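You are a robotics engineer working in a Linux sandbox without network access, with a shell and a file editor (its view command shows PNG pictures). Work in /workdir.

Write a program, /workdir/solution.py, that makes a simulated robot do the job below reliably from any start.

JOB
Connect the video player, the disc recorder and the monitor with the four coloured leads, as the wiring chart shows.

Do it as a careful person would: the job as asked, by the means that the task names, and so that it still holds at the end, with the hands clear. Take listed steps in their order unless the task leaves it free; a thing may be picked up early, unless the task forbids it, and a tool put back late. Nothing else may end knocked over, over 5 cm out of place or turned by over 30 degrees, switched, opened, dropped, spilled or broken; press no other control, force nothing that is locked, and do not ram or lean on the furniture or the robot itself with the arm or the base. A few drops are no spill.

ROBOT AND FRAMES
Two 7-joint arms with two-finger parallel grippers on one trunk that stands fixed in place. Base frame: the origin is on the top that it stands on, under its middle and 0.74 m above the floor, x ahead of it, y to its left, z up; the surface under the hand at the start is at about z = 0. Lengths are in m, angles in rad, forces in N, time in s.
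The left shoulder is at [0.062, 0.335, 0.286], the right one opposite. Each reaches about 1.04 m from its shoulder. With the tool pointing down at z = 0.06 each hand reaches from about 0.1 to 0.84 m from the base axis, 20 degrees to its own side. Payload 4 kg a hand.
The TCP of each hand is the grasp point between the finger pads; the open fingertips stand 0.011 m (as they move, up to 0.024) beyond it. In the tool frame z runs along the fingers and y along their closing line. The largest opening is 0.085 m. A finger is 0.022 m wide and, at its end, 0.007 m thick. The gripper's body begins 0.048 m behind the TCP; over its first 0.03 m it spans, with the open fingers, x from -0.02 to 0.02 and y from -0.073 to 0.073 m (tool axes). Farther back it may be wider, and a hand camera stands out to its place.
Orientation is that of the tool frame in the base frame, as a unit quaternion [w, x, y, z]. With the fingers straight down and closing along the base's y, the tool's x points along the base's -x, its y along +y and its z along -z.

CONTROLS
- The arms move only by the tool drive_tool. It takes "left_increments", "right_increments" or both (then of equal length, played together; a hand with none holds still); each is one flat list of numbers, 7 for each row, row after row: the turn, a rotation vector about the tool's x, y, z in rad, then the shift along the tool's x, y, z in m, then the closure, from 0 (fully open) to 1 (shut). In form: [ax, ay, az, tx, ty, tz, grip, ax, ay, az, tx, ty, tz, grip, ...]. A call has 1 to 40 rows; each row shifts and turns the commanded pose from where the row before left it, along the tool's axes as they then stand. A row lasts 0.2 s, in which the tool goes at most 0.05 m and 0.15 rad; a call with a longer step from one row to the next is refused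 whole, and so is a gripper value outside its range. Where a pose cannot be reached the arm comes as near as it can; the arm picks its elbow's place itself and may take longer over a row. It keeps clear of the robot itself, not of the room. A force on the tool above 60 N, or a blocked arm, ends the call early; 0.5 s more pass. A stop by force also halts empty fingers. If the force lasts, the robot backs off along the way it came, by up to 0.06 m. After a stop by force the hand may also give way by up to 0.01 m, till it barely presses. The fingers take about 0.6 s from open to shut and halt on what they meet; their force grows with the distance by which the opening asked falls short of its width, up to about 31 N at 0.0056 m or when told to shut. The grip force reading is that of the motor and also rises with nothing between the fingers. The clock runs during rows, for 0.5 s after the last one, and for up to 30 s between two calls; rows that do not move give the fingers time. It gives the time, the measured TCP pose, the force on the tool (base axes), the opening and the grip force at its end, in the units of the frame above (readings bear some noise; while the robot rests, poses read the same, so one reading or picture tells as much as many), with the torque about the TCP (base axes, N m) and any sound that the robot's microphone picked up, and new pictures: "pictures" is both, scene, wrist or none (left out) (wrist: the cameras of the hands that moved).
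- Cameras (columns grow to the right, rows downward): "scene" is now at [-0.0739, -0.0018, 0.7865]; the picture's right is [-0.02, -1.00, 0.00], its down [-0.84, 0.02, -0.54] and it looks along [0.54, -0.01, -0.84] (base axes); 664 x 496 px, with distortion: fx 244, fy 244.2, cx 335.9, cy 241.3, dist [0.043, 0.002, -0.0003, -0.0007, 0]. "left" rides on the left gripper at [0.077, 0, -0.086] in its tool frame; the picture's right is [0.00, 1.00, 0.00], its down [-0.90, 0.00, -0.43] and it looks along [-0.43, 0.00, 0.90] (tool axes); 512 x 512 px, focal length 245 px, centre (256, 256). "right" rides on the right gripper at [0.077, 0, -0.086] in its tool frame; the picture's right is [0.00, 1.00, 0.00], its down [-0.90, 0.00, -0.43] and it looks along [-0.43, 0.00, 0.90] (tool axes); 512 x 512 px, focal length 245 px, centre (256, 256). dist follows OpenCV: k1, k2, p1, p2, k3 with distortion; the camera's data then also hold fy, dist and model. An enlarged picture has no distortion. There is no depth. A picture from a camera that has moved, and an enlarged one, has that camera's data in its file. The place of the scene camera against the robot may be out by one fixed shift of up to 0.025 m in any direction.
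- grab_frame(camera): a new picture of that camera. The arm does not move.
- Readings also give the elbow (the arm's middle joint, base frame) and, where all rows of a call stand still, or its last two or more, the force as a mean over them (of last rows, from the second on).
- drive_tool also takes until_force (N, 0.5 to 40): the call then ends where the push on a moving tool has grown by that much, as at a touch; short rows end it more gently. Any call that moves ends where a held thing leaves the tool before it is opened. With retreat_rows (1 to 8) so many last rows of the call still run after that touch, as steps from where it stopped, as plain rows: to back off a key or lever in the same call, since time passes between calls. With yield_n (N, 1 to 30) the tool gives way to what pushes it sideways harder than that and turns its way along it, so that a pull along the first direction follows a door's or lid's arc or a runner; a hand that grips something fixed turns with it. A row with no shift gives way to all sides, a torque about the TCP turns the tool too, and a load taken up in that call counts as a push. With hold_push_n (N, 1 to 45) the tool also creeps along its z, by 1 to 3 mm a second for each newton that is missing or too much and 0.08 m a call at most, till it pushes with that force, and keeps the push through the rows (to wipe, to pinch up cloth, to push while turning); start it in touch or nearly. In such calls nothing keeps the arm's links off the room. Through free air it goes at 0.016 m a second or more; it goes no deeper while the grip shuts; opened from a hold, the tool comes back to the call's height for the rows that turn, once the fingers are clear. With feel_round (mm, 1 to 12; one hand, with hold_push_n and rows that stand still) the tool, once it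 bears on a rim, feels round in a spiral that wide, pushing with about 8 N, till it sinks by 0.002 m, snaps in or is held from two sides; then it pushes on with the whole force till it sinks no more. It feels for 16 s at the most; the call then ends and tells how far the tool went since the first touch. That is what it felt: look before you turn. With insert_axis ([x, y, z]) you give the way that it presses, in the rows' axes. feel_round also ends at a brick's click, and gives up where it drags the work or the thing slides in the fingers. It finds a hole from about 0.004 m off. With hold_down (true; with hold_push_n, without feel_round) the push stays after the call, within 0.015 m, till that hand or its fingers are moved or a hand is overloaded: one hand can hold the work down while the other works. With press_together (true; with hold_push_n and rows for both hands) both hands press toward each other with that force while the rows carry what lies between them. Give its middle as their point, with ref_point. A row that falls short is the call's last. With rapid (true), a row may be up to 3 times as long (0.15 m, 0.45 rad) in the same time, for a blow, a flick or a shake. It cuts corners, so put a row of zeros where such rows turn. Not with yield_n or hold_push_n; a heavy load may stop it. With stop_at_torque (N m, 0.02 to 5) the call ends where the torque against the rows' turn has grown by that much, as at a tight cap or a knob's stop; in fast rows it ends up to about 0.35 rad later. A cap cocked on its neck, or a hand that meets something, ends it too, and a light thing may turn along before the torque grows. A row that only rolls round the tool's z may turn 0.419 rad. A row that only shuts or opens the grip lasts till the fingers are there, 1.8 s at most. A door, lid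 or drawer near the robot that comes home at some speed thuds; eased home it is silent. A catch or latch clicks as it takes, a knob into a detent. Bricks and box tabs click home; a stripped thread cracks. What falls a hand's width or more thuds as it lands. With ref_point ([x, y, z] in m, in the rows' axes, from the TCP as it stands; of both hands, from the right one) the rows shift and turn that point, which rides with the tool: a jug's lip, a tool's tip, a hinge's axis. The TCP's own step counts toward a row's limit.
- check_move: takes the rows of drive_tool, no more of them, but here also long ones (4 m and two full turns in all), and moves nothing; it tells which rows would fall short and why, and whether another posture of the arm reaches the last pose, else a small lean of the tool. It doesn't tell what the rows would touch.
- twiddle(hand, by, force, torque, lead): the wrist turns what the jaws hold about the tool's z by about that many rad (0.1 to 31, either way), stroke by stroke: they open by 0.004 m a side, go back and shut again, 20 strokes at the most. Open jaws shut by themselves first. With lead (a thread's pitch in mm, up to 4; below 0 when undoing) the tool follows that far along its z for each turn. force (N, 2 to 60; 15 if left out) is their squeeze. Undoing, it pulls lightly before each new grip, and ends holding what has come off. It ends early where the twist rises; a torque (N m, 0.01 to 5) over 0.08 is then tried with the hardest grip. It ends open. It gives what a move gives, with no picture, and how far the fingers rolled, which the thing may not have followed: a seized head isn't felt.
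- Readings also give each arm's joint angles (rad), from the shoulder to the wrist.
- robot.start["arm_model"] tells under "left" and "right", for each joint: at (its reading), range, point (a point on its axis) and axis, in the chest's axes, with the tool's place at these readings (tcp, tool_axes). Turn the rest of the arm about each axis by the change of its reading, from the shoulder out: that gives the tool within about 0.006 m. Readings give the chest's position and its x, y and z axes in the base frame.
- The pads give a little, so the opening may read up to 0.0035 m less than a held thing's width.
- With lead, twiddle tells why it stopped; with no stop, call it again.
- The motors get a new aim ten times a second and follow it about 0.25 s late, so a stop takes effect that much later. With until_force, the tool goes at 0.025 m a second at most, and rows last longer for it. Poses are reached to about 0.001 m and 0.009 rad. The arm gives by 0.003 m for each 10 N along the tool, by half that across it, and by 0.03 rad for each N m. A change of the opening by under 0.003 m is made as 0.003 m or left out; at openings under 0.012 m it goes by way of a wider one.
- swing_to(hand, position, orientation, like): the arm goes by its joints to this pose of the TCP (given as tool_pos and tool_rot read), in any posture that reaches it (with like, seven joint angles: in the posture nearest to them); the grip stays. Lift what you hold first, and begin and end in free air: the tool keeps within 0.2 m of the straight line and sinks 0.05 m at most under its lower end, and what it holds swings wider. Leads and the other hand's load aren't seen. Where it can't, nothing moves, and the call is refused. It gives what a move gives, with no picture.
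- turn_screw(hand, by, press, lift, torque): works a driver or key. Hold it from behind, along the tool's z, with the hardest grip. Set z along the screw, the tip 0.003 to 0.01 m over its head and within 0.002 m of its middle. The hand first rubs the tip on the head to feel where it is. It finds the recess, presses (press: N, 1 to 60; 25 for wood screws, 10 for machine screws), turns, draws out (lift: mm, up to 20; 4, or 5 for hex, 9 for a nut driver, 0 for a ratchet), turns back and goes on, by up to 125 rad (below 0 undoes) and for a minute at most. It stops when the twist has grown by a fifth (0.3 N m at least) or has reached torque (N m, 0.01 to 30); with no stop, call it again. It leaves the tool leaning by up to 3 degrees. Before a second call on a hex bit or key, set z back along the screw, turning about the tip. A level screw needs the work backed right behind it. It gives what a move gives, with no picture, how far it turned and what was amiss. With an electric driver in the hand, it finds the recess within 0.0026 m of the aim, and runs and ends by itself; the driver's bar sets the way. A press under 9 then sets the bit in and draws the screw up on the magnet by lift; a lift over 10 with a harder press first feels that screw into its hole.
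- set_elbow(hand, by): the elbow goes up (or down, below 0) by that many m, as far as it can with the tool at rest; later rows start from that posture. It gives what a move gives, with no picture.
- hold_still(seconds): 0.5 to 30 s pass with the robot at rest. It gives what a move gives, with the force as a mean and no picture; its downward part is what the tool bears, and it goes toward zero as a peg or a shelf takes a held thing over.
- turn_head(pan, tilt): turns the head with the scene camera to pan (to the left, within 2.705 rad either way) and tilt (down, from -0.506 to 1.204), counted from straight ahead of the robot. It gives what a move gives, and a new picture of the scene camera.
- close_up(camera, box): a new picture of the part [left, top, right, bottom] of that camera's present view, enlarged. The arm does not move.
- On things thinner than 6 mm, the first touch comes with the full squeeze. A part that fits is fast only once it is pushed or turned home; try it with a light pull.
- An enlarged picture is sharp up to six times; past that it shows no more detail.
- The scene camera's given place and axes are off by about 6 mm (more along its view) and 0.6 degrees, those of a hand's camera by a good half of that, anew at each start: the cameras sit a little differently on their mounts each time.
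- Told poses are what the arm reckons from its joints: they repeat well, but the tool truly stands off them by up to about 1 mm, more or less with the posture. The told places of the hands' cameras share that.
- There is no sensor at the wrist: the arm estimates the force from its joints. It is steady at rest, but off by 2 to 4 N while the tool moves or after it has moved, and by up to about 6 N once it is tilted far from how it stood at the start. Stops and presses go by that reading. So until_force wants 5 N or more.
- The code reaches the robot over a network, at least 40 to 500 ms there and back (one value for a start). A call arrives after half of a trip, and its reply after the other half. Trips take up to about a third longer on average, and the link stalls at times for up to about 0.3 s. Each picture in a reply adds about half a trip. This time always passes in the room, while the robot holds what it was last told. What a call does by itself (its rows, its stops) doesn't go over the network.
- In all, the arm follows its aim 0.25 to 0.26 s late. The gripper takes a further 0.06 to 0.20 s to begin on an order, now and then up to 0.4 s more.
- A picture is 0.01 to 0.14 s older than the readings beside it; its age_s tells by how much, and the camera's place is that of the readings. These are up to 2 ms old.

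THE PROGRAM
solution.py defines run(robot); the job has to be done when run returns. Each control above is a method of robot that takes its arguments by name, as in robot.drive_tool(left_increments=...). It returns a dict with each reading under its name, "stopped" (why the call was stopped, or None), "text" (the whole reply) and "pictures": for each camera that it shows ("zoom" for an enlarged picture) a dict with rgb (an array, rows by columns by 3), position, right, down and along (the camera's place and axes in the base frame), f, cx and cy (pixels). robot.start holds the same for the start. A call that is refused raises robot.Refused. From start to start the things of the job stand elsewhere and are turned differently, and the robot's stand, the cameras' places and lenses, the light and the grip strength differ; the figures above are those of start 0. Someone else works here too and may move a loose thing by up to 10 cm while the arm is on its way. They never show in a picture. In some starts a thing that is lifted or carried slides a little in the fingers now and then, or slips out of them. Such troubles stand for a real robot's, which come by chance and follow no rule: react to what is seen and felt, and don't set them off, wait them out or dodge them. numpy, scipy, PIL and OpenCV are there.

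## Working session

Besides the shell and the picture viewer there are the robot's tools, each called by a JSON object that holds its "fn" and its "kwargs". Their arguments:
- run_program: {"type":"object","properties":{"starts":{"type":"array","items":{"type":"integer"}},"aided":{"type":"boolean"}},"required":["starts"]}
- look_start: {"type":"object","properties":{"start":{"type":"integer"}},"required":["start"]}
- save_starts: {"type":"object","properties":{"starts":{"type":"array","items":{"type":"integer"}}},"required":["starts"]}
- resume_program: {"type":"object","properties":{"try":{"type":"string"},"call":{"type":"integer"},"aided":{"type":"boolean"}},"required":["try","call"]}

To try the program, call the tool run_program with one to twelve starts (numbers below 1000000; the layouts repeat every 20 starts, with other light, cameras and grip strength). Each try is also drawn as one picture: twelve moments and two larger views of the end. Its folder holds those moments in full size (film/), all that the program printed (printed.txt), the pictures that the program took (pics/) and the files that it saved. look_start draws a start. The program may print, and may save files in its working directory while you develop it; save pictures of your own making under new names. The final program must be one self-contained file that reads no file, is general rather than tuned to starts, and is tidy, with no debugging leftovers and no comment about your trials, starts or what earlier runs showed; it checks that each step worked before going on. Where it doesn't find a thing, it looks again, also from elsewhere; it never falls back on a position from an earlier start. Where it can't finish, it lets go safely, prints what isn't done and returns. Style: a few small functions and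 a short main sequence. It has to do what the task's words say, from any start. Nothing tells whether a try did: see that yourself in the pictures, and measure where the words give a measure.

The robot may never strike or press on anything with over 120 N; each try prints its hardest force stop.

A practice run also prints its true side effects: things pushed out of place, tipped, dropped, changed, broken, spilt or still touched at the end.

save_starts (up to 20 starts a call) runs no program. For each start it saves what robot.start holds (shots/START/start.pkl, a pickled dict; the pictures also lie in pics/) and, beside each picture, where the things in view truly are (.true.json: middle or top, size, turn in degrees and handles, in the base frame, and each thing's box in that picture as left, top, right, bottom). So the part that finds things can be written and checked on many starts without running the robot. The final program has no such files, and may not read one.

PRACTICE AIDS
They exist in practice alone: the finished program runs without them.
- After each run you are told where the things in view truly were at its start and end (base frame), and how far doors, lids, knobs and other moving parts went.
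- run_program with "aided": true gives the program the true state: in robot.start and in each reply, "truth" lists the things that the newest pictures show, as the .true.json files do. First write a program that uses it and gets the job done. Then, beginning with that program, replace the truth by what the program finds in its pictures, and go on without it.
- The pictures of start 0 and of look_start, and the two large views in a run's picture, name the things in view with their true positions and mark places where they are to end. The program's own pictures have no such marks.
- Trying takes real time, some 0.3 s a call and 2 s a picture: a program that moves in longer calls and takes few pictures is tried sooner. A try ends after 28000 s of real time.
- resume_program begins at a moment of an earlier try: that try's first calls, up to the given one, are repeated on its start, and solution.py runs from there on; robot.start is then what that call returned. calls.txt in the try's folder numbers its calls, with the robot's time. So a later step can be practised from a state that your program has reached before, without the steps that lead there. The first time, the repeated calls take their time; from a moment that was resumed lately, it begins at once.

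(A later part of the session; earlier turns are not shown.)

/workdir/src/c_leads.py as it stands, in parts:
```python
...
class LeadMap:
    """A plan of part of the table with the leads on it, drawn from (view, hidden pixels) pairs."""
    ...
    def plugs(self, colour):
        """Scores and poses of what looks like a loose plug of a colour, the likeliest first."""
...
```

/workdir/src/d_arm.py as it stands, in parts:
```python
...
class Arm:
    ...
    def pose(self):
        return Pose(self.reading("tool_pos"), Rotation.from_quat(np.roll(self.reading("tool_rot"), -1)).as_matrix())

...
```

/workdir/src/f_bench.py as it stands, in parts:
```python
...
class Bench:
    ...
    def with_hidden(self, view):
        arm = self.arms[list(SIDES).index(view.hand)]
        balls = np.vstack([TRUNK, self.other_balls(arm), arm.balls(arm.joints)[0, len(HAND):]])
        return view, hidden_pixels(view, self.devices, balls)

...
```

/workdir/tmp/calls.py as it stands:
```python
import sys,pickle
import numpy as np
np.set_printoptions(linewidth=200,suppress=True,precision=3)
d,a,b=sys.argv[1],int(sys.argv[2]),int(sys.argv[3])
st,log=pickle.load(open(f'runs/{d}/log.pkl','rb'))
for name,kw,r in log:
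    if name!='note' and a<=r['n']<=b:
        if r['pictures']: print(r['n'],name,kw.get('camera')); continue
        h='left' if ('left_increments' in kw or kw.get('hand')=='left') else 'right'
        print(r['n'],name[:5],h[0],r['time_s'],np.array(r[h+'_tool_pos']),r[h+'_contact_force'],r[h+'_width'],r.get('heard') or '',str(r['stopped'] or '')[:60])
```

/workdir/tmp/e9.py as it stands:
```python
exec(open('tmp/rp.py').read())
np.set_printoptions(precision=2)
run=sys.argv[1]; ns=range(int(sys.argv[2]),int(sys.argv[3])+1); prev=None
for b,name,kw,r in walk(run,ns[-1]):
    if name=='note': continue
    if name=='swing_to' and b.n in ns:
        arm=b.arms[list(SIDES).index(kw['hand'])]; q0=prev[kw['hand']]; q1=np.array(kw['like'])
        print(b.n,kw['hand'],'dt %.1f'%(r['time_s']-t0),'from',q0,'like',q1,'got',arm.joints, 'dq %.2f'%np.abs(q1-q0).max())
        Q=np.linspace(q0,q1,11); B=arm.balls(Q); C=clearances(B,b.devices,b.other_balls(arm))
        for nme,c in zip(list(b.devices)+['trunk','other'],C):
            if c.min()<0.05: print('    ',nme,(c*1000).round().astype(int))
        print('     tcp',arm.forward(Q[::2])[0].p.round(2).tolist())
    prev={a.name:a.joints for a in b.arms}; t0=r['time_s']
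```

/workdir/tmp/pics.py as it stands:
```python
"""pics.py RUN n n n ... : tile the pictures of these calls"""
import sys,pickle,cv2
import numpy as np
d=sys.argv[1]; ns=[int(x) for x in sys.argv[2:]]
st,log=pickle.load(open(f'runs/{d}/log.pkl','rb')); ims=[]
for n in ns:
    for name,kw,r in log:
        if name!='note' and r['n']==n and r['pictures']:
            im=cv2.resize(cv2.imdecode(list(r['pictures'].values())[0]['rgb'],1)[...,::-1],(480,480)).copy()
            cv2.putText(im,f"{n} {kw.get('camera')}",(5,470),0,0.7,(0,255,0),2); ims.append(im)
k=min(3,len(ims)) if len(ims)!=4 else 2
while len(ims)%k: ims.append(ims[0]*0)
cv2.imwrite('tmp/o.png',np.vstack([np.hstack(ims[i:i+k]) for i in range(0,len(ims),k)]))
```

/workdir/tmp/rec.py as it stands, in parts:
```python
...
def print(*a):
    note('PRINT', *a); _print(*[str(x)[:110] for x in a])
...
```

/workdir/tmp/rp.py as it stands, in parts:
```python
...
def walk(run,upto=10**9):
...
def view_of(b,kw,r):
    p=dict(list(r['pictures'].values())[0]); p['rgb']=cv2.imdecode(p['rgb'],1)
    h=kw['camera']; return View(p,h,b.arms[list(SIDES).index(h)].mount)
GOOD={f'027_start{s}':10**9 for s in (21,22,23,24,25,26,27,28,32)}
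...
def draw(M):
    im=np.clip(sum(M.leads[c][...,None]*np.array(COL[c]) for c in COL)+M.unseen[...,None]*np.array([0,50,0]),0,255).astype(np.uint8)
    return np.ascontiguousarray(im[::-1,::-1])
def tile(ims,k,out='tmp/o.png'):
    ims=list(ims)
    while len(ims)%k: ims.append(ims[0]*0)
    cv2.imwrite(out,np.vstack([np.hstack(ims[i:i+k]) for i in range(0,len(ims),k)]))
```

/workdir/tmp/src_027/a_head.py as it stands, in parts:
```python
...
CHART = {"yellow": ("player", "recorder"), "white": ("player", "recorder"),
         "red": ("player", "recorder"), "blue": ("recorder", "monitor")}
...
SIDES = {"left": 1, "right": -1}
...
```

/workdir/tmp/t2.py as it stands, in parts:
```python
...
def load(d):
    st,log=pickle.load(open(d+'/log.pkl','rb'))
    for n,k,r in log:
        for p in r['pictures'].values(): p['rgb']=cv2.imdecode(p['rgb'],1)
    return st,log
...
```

```bash
cd /workdir && sed -i "s/t0=r\['time_s'\]$/t0=r.get('time_s',0) or t0/" tmp/e9.py; python tmp/e9.py 028_start53 365 368; python tmp/e9.py 028_start53 419 420
```

```text
365 left dt 2.8 from [ 1.05  0.76 -0.12  1.62  2.14 -0.17 -0.1 ] like [0.99 0.37 0.17 1.82 1.75 0.21 0.21] got [1.   0.37 0.18 1.83 1.75 0.2  0.21] dq 0.39
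     recorder [44 23 31 52 73 94 94 71 49 33 32]
     monitor [ 17  -3  12  29  49  71  79  65  69  93 126]
     other [ 78  63  45  38  45  50  60  80 107 125 142]
     tcp [[0.3, -0.32, 0.13], [0.36, -0.3, 0.17], [0.41, -0.27, 0.21], [0.46, -0.23, 0.25], [0.51, -0.18, 0.29], [0.55, -0.12, 0.33]]
366 left dt 2.1 from [1.   0.37 0.18 1.83 1.75 0.2  0.21] like [ 0.94 -0.02  0.45  2.03  1.37  0.58  0.53] got [0.86 0.02 0.23 2.02 1.45 0.45 0.46] dq 0.39
     recorder [ 33  44  60  75  89 100 113 134 151 162 177]
     tcp [[0.54, -0.12, 0.33], [0.57, -0.06, 0.37], [0.59, 0.01, 0.39], [0.6, 0.09, 0.41], [0.59, 0.17, 0.43], [0.58, 0.24, 0.43]]
367 right dt 4.8 from [-0.92  0.13 -0.86  1.77  0.1   1.29  2.49] like [ 0.56 -0.38  0.19  2.04  0.04  1.34  2.56] got [ 0.57 -0.38  0.2   2.04  0.05  1.34  2.54] dq 1.48
     monitor [ 49  51  55  61  67  75  84  95 105 115 125]
     tcp [[0.39, -0.38, 0.31], [0.37, -0.35, 0.31], [0.34, -0.32, 0.32], [0.31, -0.3, 0.33], [0.28, -0.28, 0.34], [0.26, -0.27, 0.34]]
368 left dt 6.0 from [0.84 0.02 0.25 2.02 1.44 0.42 0.48] like [ 1.15 -0.48  0.48  2.04  0.23  1.39  2.21] got [ 1.15 -0.48  0.48  2.05  0.24  1.39  2.2 ] dq 1.74
     tcp [[0.57, 0.13, 0.42], [0.55, 0.2, 0.43], [0.5, 0.25, 0.42], [0.43, 0.27, 0.38], [0.35, 0.28, 0.36], [0.26, 0.27, 0.34]]
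419 right dt 8.2 from [ 0.85 -0.38  1.26  1.48  0.36  1.77  2.71] like [ 0.42 -1.07  0.32  1.74 -0.03  1.07  1.82] got [-0.58 -0.62  0.71  1.75 -1.01  1.69  2.81] dq 0.94
     tcp [[0.25, -0.58, 0.43], [0.28, -0.56, 0.45], [0.3, -0.52, 0.48], [0.3, -0.49, 0.54], [0.27, -0.44, 0.61], [0.22, -0.39, 0.67]]
420 right dt 5.5 from [-0.58 -0.62  0.71  1.75 -1.01  1.69  2.81] like [-0.33  0.58 -0.83  1.7   0.48  1.07  0.68] got [-0.39  0.34 -0.57  1.67  0.23  1.25  1.07] dq 2.12
     recorder [440 413 339 272 221 183 146 104  68  44  26]
     monitor [352 344 278 214 157 107  63  22  11  23  14]
     other [125 115 104  93  82  71  60  49  39  30  22]
     tcp [[0.22, -0.39, 0.67], [0.32, -0.39, 0.54], [0.37, -0.38, 0.42], [0.4, -0.37, 0.32], [0.45, -0.33, 0.24], [0.49, -0.24, 0.18]]
```

```bash
cd /workdir && cat > tmp/e10.py <<'EOF'
exec(open('tmp/rp.py').read())
np.set_printoptions(precision=2)
tot=0; Q=[]
for run in sorted(os.listdir('runs')):
    if not run.startswith(tuple(sys.argv[1:])): continue
    prev=None; upto=GOOD.get(run,10**9)
    for b,name,kw,r in walk(run,upto):
        if name=='note': continue
        if name=='swing_to':
            tot+=1
            arm=b.arms[list(SIDES).index(kw['hand'])]; q0=prev[kw['hand']]; q1=np.array(kw['like'])
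            dq=np.abs(q1-q0).max(); dt=r['time_s']-t0
            Q.append((run,b.n,kw['hand'],q0,q1,arm.joints,dt,lastname))
            if np.abs(arm.joints-q1).max()>0.15 and not r['stopped']:
                print(run[4:],b.n,kw['hand'][0],'dt %.1f'%dt,'like',q1,'got',arm.joints,'tcp',arm.pose.p)
        prev={a.name:a.joints for a in b.arms}; t0=r.get('time_s',0) or t0; lastname=name
print(tot); pickle.dump(Q,open('tmp/Q.pkl','wb'))
EOF
python tmp/e10.py 027 028 019 | tail -40; grep -h "refused" runs/028*/notes.txt runs/027_start2[1-8]/notes.txt | sed 's/.*refused\]//' | cut -c1-120 | sort | uniq -c
```

```text
start33 296 l dt 1.9 like [ 1.42  0.79  0.13  1.69 -0.29 -0.1   2.07] got [ 1.45  0.8   0.17  1.7  -0.12 -0.1   1.88] tcp [ 0.25 -0.35  0.11]
start53 261 l dt 5.0 like [ 1.24 -0.92  1.16  1.46  2.02 -0.27  2.2 ] got [ 1.12 -0.5   1.7   1.47  1.4  -0.84  2.31] tcp [0.52 0.65 0.82]
start53 372 l dt 5.3 like [ 1.01  0.01 -0.24  1.68 -1.22  0.12  1.45] got [ 1.16  0.01 -0.09  1.69 -1.2   0.13  1.43] tcp [ 0.22 -0.27  0.62]
start53 419 r dt 8.2 like [ 0.42 -1.07  0.32  1.74 -0.03  1.07  1.82] got [-0.58 -0.62  0.71  1.75 -1.01  1.69  2.81] tcp [ 0.22 -0.39  0.67]
2327
     22  swing_to it found no way there; nothing moved
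```

```bash
cd /workdir && cat tmp/pushes.py; python tmp/pushes.py 028 | cut -c1-150 | awk '/None/ || /monitor/' | head -40; grep -E "rank|stuck" runs/028_start53/notes.txt | head -8 | cut -c1-100
```

```text
import glob,re,sys
import numpy as np
for d in sorted(sum([glob.glob(f'runs/{p}_*') for p in sys.argv[1:]],[])):
    try: L=open(d+'/notes.txt').read().splitlines()
    except: continue
    out=[]
    for i,l in enumerate(L):
        m=re.search(r'push (\w+) \[(\S+) (\S+) (\S+)\]',l)
        if m:
            dep=[re.search(r'depth \[?([-.0-9]+)',x) for x in L[i+1:i+3]]; dep=[float(x.group(1)) for x in dep if x]
            out.append('%s%.0f/z%+.1f'%('' if m.group(1)=='snap' else '**',dep[0]*1000 if dep else np.nan,float(m.group(4))*1000))
    print(d[5:],' '.join(out))
  21 t= 37.8 rank rp:1.0 wp:0.0 yp:0.0 yr:0.0 wr:0.0 rr:3.0 bm:1.0 br:4.0
  50 t=105.7 rank rp:1.0 yp:0.0 yr:0.0 wr:2.0 rr:3.0 bm:1.0 br:4.0
  67 t=144.8 rank rp:1.0 yp:0.7 yr:1.0 wr:2.0 rr:3.0 bm:1.0 br:4.0
  95 t=204.0 rank rp:1.0 yr:1.0 wr:1.0 rr:3.0 bm:1.0 br:4.0
 122 t=256.1 rank yr:0.0 wr:0.0 rr:2.0 bm:0.0
 148 t=304.7 rank wr:0.0 rr:1.0 bm:0.0
 174 t=357.5 rank rr:1.0 bm:1.0 br:4.0
 200 t=410.4 rank bm:0.0 br:3.0
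```

```bash
cd /workdir && python tmp/pushes.py 028 027 | grep -v -E "027_start(20|29|30)" | cut -c1-170; awk '$1>=190 && $1<=340' runs/028_start49/notes.txt | grep -E -B6 -A8 "push None" | grep -v -E "follow|rank|hold$" | cut -c1-130 | sed 's/  */ /g' | head -30
```

```text
027_start21 5/z+0.3 5/z+0.6 5/z+1.4 2/z+0.6 9/z-2.5 6/z+0.2 6/z+1.0 8/z-0.2
027_start22 2/z+0.7 2/z+0.7 3/z+0.4 2/z+0.8 2/z-0.7 2/z-0.5 3/z+0.7 2/z+0.8
027_start23 2/z+0.3 2/z+1.1 2/z+1.2 4/z+1.0 1/z-0.2 1/z+0.1 2/z-0.3 3/z+0.9
027_start24 3/z-0.2 4/z+0.8 2/z-0.3 3/z+1.0 4/z-1.2 4/z+1.0 4/z+0.1 2/z+0.5
027_start25 6/z+0.4 8/z-0.5 3/z+0.1 6/z+0.7 6/z+0.4 9/z-2.7 4/z+0.4 8/z+1.5
027_start26 8/z+1.5 7/z+0.5 8/z-1.5 10/z-1.8 12/z+0.0 8/z+0.0 8/z-0.8 8/z-0.1
027_start27 6/z+1.0 8/z-1.4 7/z+0.0 9/z-0.3 8/z+1.8 6/z+0.2 8/z-1.4 8/z-1.5
027_start28 11/z+0.2 7/z+0.8 11/z+0.9 12/z+0.4 9/z-2.0 8/z-0.9 12/z-0.2 8/z+0.1
027_start32 2/z+0.5 0/z+1.1 3/z+0.5 3/z-0.4 4/z-0.1 3/z+0.9 7/z+0.0 4/z+1.3
028_start31 9/z+1.3 7/z+0.8 8/z+0.8 8/z+0.5 **4/z-1.4 6/z+1.2 6/z-0.4 6/z-1.2
028_start34 5/z+0.5 11/z-0.6 13/z-2.8 12/z-3.8 7/z+0.3 7/z-0.4 6/z+1.0 6/z+1.0
028_start36 2/z+0.3 5/z-0.5 6/z+0.2 6/z-1.2 10/z-0.1 3/z+1.7 6/z-0.2 3/z+0.6
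028_start37 2/z+0.2 3/z+0.4 8/z-1.2 1/z+1.3 4/z+0.3 5/z+1.0 3/z+1.0 3/z-0.1
028_start38 2/z+0.8 4/z+0.1 6/z-0.7 7/z+0.2 7/z+1.5 6/z+0.1 2/z+0.9 3/z+1.0
028_start39 4/z+0.2 5/z+0.2 6/z+0.1 7/z-0.3 5/z+0.7 6/z+0.9 3/z+1.4 6/z+0.9
028_start40 5/z+0.5 5/z+0.0 2/z+0.8 3/z+0.5 2/z-0.6 3/z+0.9 4/z-0.1 **-0/z+0.2
028_start45 6/z-0.3 6/z-0.2 7/z+1.8 4/z-0.2 7/z+1.0 7/z-0.4 3/z+0.2 10/z-1.7
028_start49 8/z-0.8 10/z+1.0 8/z+2.0 11/z-0.3 8/z-1.0 **8/z+7.1 10/z+0.4 12/z+0.4 8/z+0.6
028_start50 9/z-0.6 7/z+0.0 7/z+1.3 10/z-3.3 5/z+0.7 3/z+0.0 7/z+0.6 6/z-0.1
028_start53 6/z-0.5 6/z+2.0 6/z+1.1 2/z+0.2 5/z+1.1 4/z+0.5 **-7/z+0.8 3/z+1.4 **-4/z+7.1
028_start55 7/z+1.2 7/z+0.9 8/z+0.2 7/z+0.5 10/z-1.8 11/z-2.3 7/z-0.1 9/z-0.9
 191 t=380.0 brace [0.469 -0.172 0.260] [0.0008 0.0008 -0.0005] [-6.600 8.200 25] None
 193 t=381.7 standoff 0.600 [0.0006 0.0002 -0.0000]
 195 t=388.3 push None [0.0185 -0.0005 0.0071] [-11 2.620 2.840]
 195 t=388.3 depth 0.0083
 201 t=400.5 push None None None
 203 t=410.9 push None None None
 213 t=430.7 PRINT Setback: the blue plug did not click into the monitor
```

```bash
cd /workdir && awk '$1>=176 && $1<=240' runs/028_start49/notes.txt | grep -v -E "follow|rank|hold$" | cut -c1-130 | sed 's/  */ /g'; python tmp/calls.py 028_start49 180 208 | cut -c1-100; python - <<'EOF'
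import pickle
st,log=pickle.load(open('/workdir/runs/028_start49/log.pkl','rb'))
print([r['n'] for n,k,r in log if n=='close_up' and 176<r['n']<245])
EOF
```

```text
 177 t=347.8 job blue monitor right 0.382 0.450 -0.250 [0.206 -0.0275] -108 1.100
 180 t=359.9 hover [0.205 -0.0268] -109 0.0500
 182 t=363.0 down [0.0001 -0.0005 0.0005] [0.0000 -0.600 -0.200]
 183 t=364.0 gripped 0.0119
 191 t=380.0 brace [0.469 -0.172 0.260] [0.0008 0.0008 -0.0005] [-6.600 8.200 25] None
 193 t=381.7 standoff 0.600 [0.0006 0.0002 -0.0000]
 195 t=388.3 push None [0.0185 -0.0005 0.0071] [-11 2.620 2.840]
 195 t=388.3 depth 0.0083
 201 t=400.5 push None None None
 203 t=410.9 push None None None
 213 t=430.7 PRINT Setback: the blue plug did not click into the monitor
 225 t=451.5 job blue monitor left -0.764 0.450 -0.250 [0.257 -0.0050] 11 0.400
 227 t=457.9 hover [0.256 -0.0066] 8.931 0.0500
 229 t=461.0 down [0.0005 0.0006 0.0004] [2.000 1.000 0.300]
 230 t=462.1 gripped 0.0116
 237 t=474.4 brace [0.470 -0.181 0.258] [0.0001 -0.0001 0.0002] [-7.100 -3.700 26] None
 239 t=476.0 standoff 0.527 [-0.0007 -0.0014 0.0000]
180 close_up right
181 drive r 361.7 [ 0.21  -0.014  0.047] [0.4, 0.9, 2.3] 0.0218  
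182 drive r 363.0 [ 0.21  -0.015  0.028] [0.4, 0.3, 2.1] 0.0218  
183 drive r 364.0 [ 0.21  -0.015  0.028] [0.4, 0.3, 2.0] 0.0119  
184 close_up right
185 drive r 365.8 [ 0.21  -0.014  0.108] [0.4, 0.0, -1.4] 0.0119  
186 swing r 370.0 [ 0.334 -0.155  0.113] [0.3, -0.3, 0.9] 0.0116  
187 close_up right
188 swing l 373.9 [0.491 0.242 0.471] [-0.8, 1.0, -0.3] 0.0221  
189 swing l 376.0 [ 0.468 -0.173  0.309] [-0.3, -0.1, -0.8] 0.0221  
190 drive l 377.4 [ 0.47  -0.171  0.268] [-0.8, 1.7, 0.4] 0.0  
191 drive l 380.0 [ 0.47  -0.171  0.26 ] [-6.6, 8.2, 25.0] 0.0  
192 drive r 381.7 [ 0.363 -0.161  0.062] [-0.3, 0.1, 2.0] 0.0116  
193 close_up right
194 drive r 382.7 [ 0.368 -0.16   0.063] [-1.5, -1.3, -0.8] 0.0116  
195 drive r 388.3 [ 0.392 -0.161  0.071] [-2.9, 1.4, 1.0] 0.0  stopped in row 10 (right hand): it sa
196 close_up right
197 drive r 389.5 [ 0.393 -0.161  0.07 ] [-3.1, -0.2, 0.2] 0.0221  
198 drive r 391.3 [ 0.351 -0.16   0.056] [4.0, -0.3, 0.1] 0.0221  
199 drive r 392.5 [ 0.35  -0.159  0.056] [0.6, 1.1, 0.7] 0.0054  
200 close_up right
201 drive r 400.5 [ 0.357 -0.16   0.057] [-23.5, 4.1, 9.8] 0.0044  
202 drive r 403.1 [ 0.354 -0.159  0.058] [-2.3, 2.1, 4.0] 0.0041  
203 drive r 410.9 [ 0.357 -0.16   0.057] [-27.9, 5.1, 8.2] 0.0044  
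204 drive r 413.6 [ 0.354 -0.16   0.057] [-2.2, 0.9, 2.1] 0.0041  
205 drive r 414.8 [ 0.325 -0.156  0.057] [-0.3, 0.9, 1.3] 0.0061  
206 drive r 416.0 [ 0.325 -0.156  0.106] [-0.2, 0.2, 0.7] 0.0061  
207 drive l 417.2 [ 0.471 -0.172  0.301] [0.1, 0.8, -1.2] 0.0221  
208 swing l 419.5 [0.499 0.247 0.464] [0.1, 1.3, 0.1] 0.0221  
[180, 184, 187, 193, 196, 200, 227, 231, 234, 239, 242]
```

```bash
cd /workdir && python tmp/pics.py 028_start49 184 187 193 196 200 239
```

```text
(no output)
```

View /workdir/tmp/o.png

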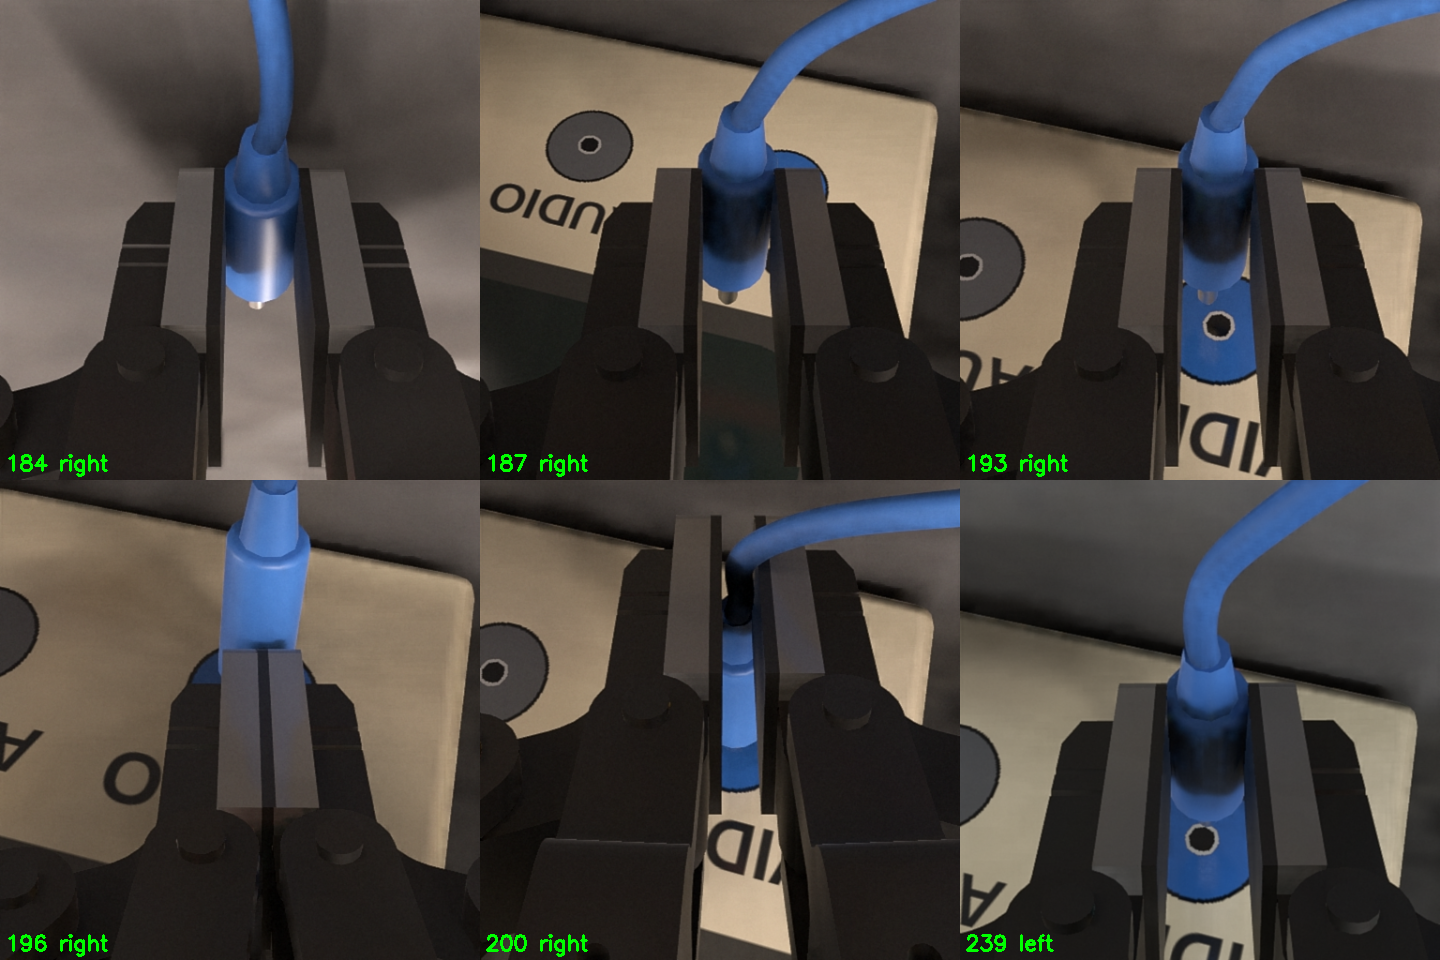

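```bash
cd /workdir && for s in 34 36 38; do echo == $s; grep -B1 "PRINT" runs/028_start$s/notes.txt | grep -v "^--" | cut -c1-120 | sed 's/  */ /g'; done
```

```text
== 34
 47 t=103.7 job red player left -0.0692 0.200 -0.250 [0.355 0.550] 0.0000 1.400
 50 t=114.9 PRINT Setback: the red plug is not where it was
 196 t=418.8 hover [0.262 0.121] 62 -0.0043
 196 t=418.8 PRINT Setback: there is no room for the fingers at the white plug
 208 t=439.7 job red player left -0.0719 0.200 -0.250 [0.355 0.551] 0.0000 1.400
 211 t=451.1 PRINT Setback: the red plug is not where it was
 227 t=488.2 hover [0.210 0.0371] 120 -0.0081
 227 t=488.2 PRINT Setback: there is no room for the fingers at the blue plug
== 36
 27 t= 43.4 job red player left -1.537 0.200 0.0000 [0.208 0.553] 178 0.900
 29 t= 58.8 PRINT Setback: the red plug is not where it was
== 38
 26 t= 46.7 job red player left -1.420 0.330 0.0000 [0.204 0.550] 178 0.900
 28 t= 64.9 PRINT Setback: the red plug is not where it was
 94 t=182.3 depth -0.0132
 99 t=186.7 PRINT Setback: the right hand does not hold what it should
 273 t=495.3 job yellow player left 0.257 0.200 0.0000 [0.332 0.551] 0.0000 1.500
 276 t=505.5 PRINT Setback: the yellow plug is not where it was
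 307 t=570.1 hover [0.395 -0.171] 18 -0.0079
 307 t=570.1 PRINT Setback: there is no room for the fingers at the yellow plug
 319 t=589.7 job yellow player left 0.201 0.200 0.0000 [0.332 0.553] 0.0000 1.500
 322 t=599.5 PRINT Setback: the yellow plug is not where it was
```

```bash
cd /workdir && cat > tmp/e11.py <<'EOF'
exec(open('tmp/rp.py').read())
ims=[]
for run,ns in (('028_start38',(25,26)),('028_start38',(272,273)),('028_start34',(46,47))):
    V=[]
    for b,name,kw,r in walk(run,ns[1]):
        if name=='grab_frame' and b.n in ns: V.append(b.with_hidden(view_of(b,kw,r)))
    M=LeadMap(V,(0.3,0),(0.3,0.56),0.0015)
    print(run,{c:[(round(s,2),p.p[:2].round(2).tolist()) for s,p in M.plugs(c)] for c in CHART})
    ims.append(np.hstack([draw(M),cv2.resize(V[0][0].rgb.astype(np.uint8)[...,::-1],(400,400))]))
tile(ims,1)
EOF
python tmp/e11.py
```

```text
028_start38 {'yellow': [(np.float32(1.44), [0.42, 0.32]), (np.float32(1.39), [0.42, -0.12]), (np.float32(1.27), [0.33, 0.55])], 'white': [(np.float32(1.48), [0.37, -0.28]), (np.float32(1.46), [0.37, 0.16])], 'red': [(np.float32(1.5), [0.2, 0.55]), (np.float32(1.49), [0.25, -0.27]), (np.float32(1.48), [0.22, 0.16]), (np.float32(1.39), [0.35, 0.55])], 'blue': [(np.float32(1.46), [0.35, -0.36]), (np.float32(1.45), [0.19, 0.05])]}
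028_start38 {'yellow': [(np.float32(1.23), [0.33, 0.55]), (np.float32(1.13), [0.42, -0.07])], 'white': [], 'red': [(np.float32(1.5), [0.21, 0.55]), (np.float32(1.39), [0.35, 0.55]), (np.float32(1.13), [0.42, 0.06])], 'blue': [(np.float32(0.86), [0.41, -0.18])]}
028_start34 {'yellow': [(np.float32(1.5), [0.37, -0.17]), (np.float32(1.2), [0.33, 0.55]), (np.float32(0.99), [0.42, 0.18]), (np.float32(0.9), [0.27, 0.55])], 'white': [(np.float32(1.48), [0.28, -0.34]), (np.float32(1.32), [0.26, 0.1])], 'red': [(np.float32(1.5), [0.36, 0.55]), (np.float32(1.5), [0.21, 0.55]), (np.float32(1.49), [0.26, 0.17]), (np.float32(1.47), [0.17, -0.26])], 'blue': [(np.float32(1.48), [0.21, 0.09]), (np.float32(1.41), [0.13, -0.34])]}
```

View /workdir/tmp/o.png

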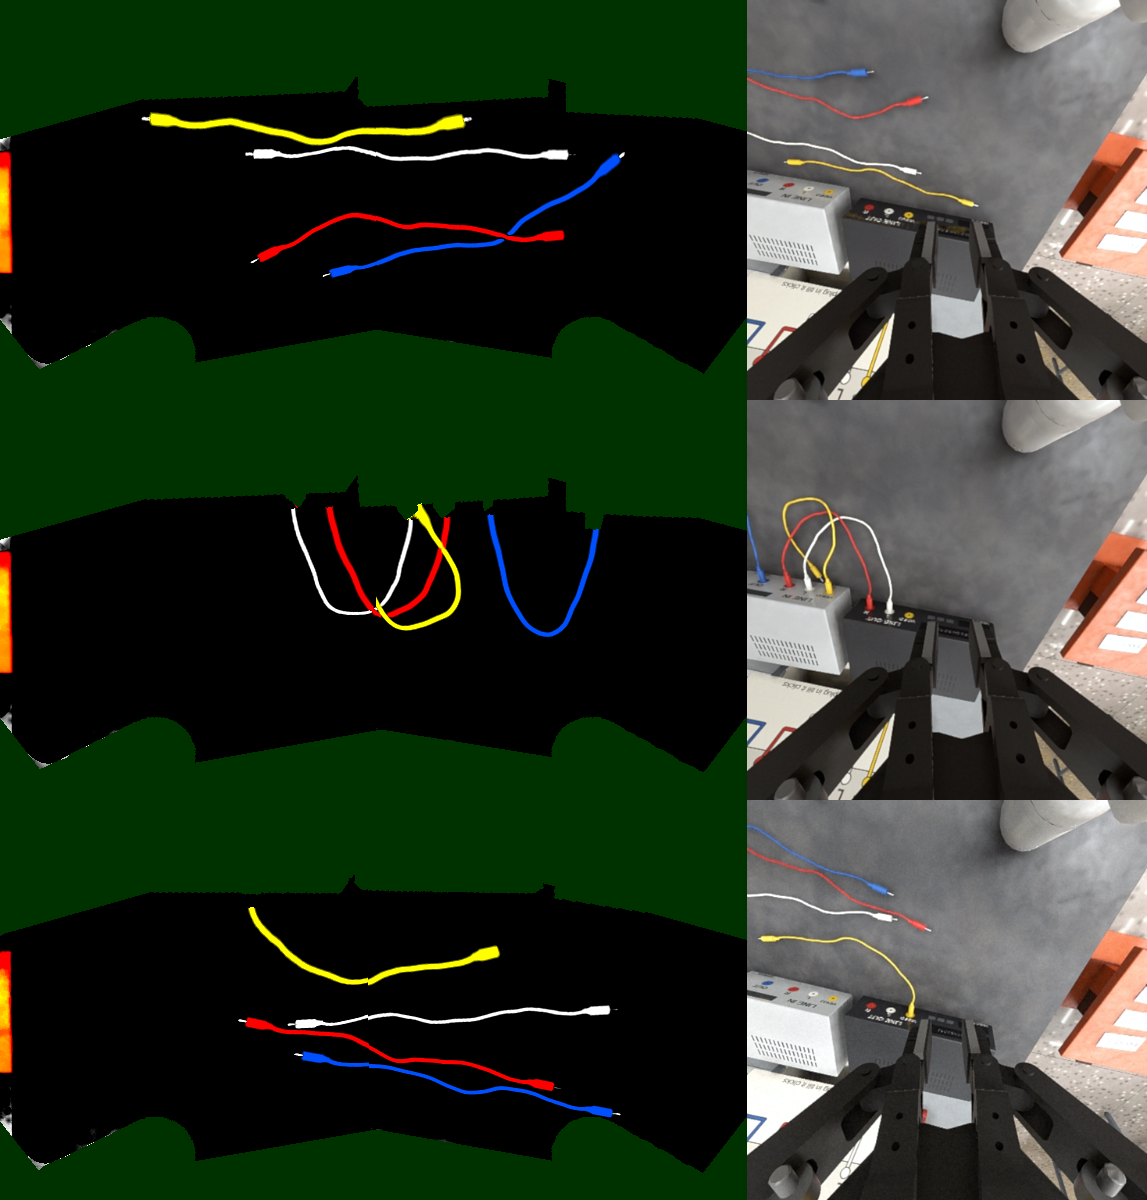

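```bash
cd /workdir && awk '$1>=74 && $1<=125' runs/028_start38/notes.txt | grep -v -E "follow|rank|hold$" | cut -c1-190 | sed 's/  */ /g'; python tmp/calls.py 028_start38 78 100 | cut -c1-100; python - <<'EOF'
import pickle,subprocess
st,log=pickle.load(open('/workdir/runs/028_start38/log.pkl','rb'))
n=[r['n'] for n,k,r in log if n=='close_up' and 74<r['n']<100]; print(n)
subprocess.run(['python','tmp/pics.py','028_start38']+[str(x) for x in n]+['111'])
EOF
```

```text
 77 t=153.8 job yellow recorder right -2.211 0.200 0.0000 [0.396 -0.115] -74 0.700
 79 t=160.2 hover [0.392 -0.114] -74 0.0261
 81 t=163.0 down [-0.0003 0.0008 -0.0001] [0.0000 -0.500 -0.300]
 82 t=164.0 gripped 0.0121
 90 t=178.8 brace [0.582 -0.0006 0.135] [-0.0001 -0.0004 -0.0008] [-6.300 3.700 24] None
 92 t=180.4 standoff 0.560 [-0.0011 -0.0003 0.0000]
 94 t=182.3 [drive_tool] stopped in row 3 (right hand): the held thing left the tool; the commanded pose is now the measured one | heard None
 94 t=182.3 push None None [-0.460 -0.510 0.940]
 94 t=182.3 depth -0.0132
 99 t=186.7 PRINT Setback: the right hand does not hold what it should
 111 t=204.5 job white recorder right -2.393 0.200 0.0000 [0.363 -0.223] -79 0.700
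 113 t=211.5 hover [0.359 -0.221] -78 0.0487
 115 t=214.4 down [-0.0002 -0.0005 -0.0001] [-0.500 1.600 -2.000]
 116 t=215.4 gripped 0.0121
 124 t=230.4 brace [0.584 -0.0508 0.135] [-0.0001 0.0000 -0.0008] [-6.400 4.300 24] None
78 swing r 160.2 [ 0.394 -0.107  0.107] [0.8, 0.8, 0.3] 0.0219  
79 close_up right
80 drive r 161.8 [ 0.39  -0.106  0.046] [1.0, 0.4, 0.4] 0.0219  
81 drive r 163.0 [ 0.39  -0.105  0.026] [1.0, -0.1, 0.1] 0.0219  
82 drive r 164.0 [ 0.39  -0.105  0.026] [1.3, 0.8, -0.6] 0.0121  
83 close_up right
84 drive r 165.7 [ 0.39  -0.105  0.107] [0.8, 1.9, -2.1] 0.0121  
85 swing r 168.6 [ 0.38  -0.022  0.113] [1.6, -2.5, -1.5] 0.0121  
86 close_up right
87 swing l 172.5 [0.484 0.16  0.374] [1.0, -2.2, 0.6] 0.0219  
88 swing l 174.8 [ 0.582 -0.     0.185] [1.8, -1.1, 0.4] 0.0219  
89 drive l 176.2 [ 0.582 -0.001  0.141] [1.2, -2.0, 0.5] 0.0  
90 drive l 178.8 [ 0.582 -0.001  0.134] [-6.3, 3.7, 24.0] 0.0  
91 drive r 180.4 [ 0.409 -0.021  0.062] [-0.2, -0.7, -0.2] 0.0112  
92 close_up right
93 drive r 181.3 [ 0.411 -0.02   0.063] [0.3, -0.5, 0.5] 0.0112  
94 drive r 182.3 [ 0.415 -0.02   0.063] [1.4, 0.0, -0.4] 0.0  stopped in row 3 (right hand): the hel
95 close_up right
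96 drive r 183.2 [ 0.407 -0.021  0.059] [0.6, -1.4, 0.8] 0.0  
97 drive r 184.2 [ 0.407 -0.021  0.058] [1.8, -0.1, 0.3] 0.0219  
98 drive r 185.6 [ 0.399 -0.021  0.138] [2.1, 0.4, -0.9] 0.0219  
99 drive l 186.7 [ 0.582 -0.001  0.18 ] [1.5, -2.2, -0.7] 0.0219  
100 swing r 189.6 [ 0.232 -0.214  0.286] [1.3, 1.1, 0.2] 0.0219  
[79, 83, 86, 92, 95]
```

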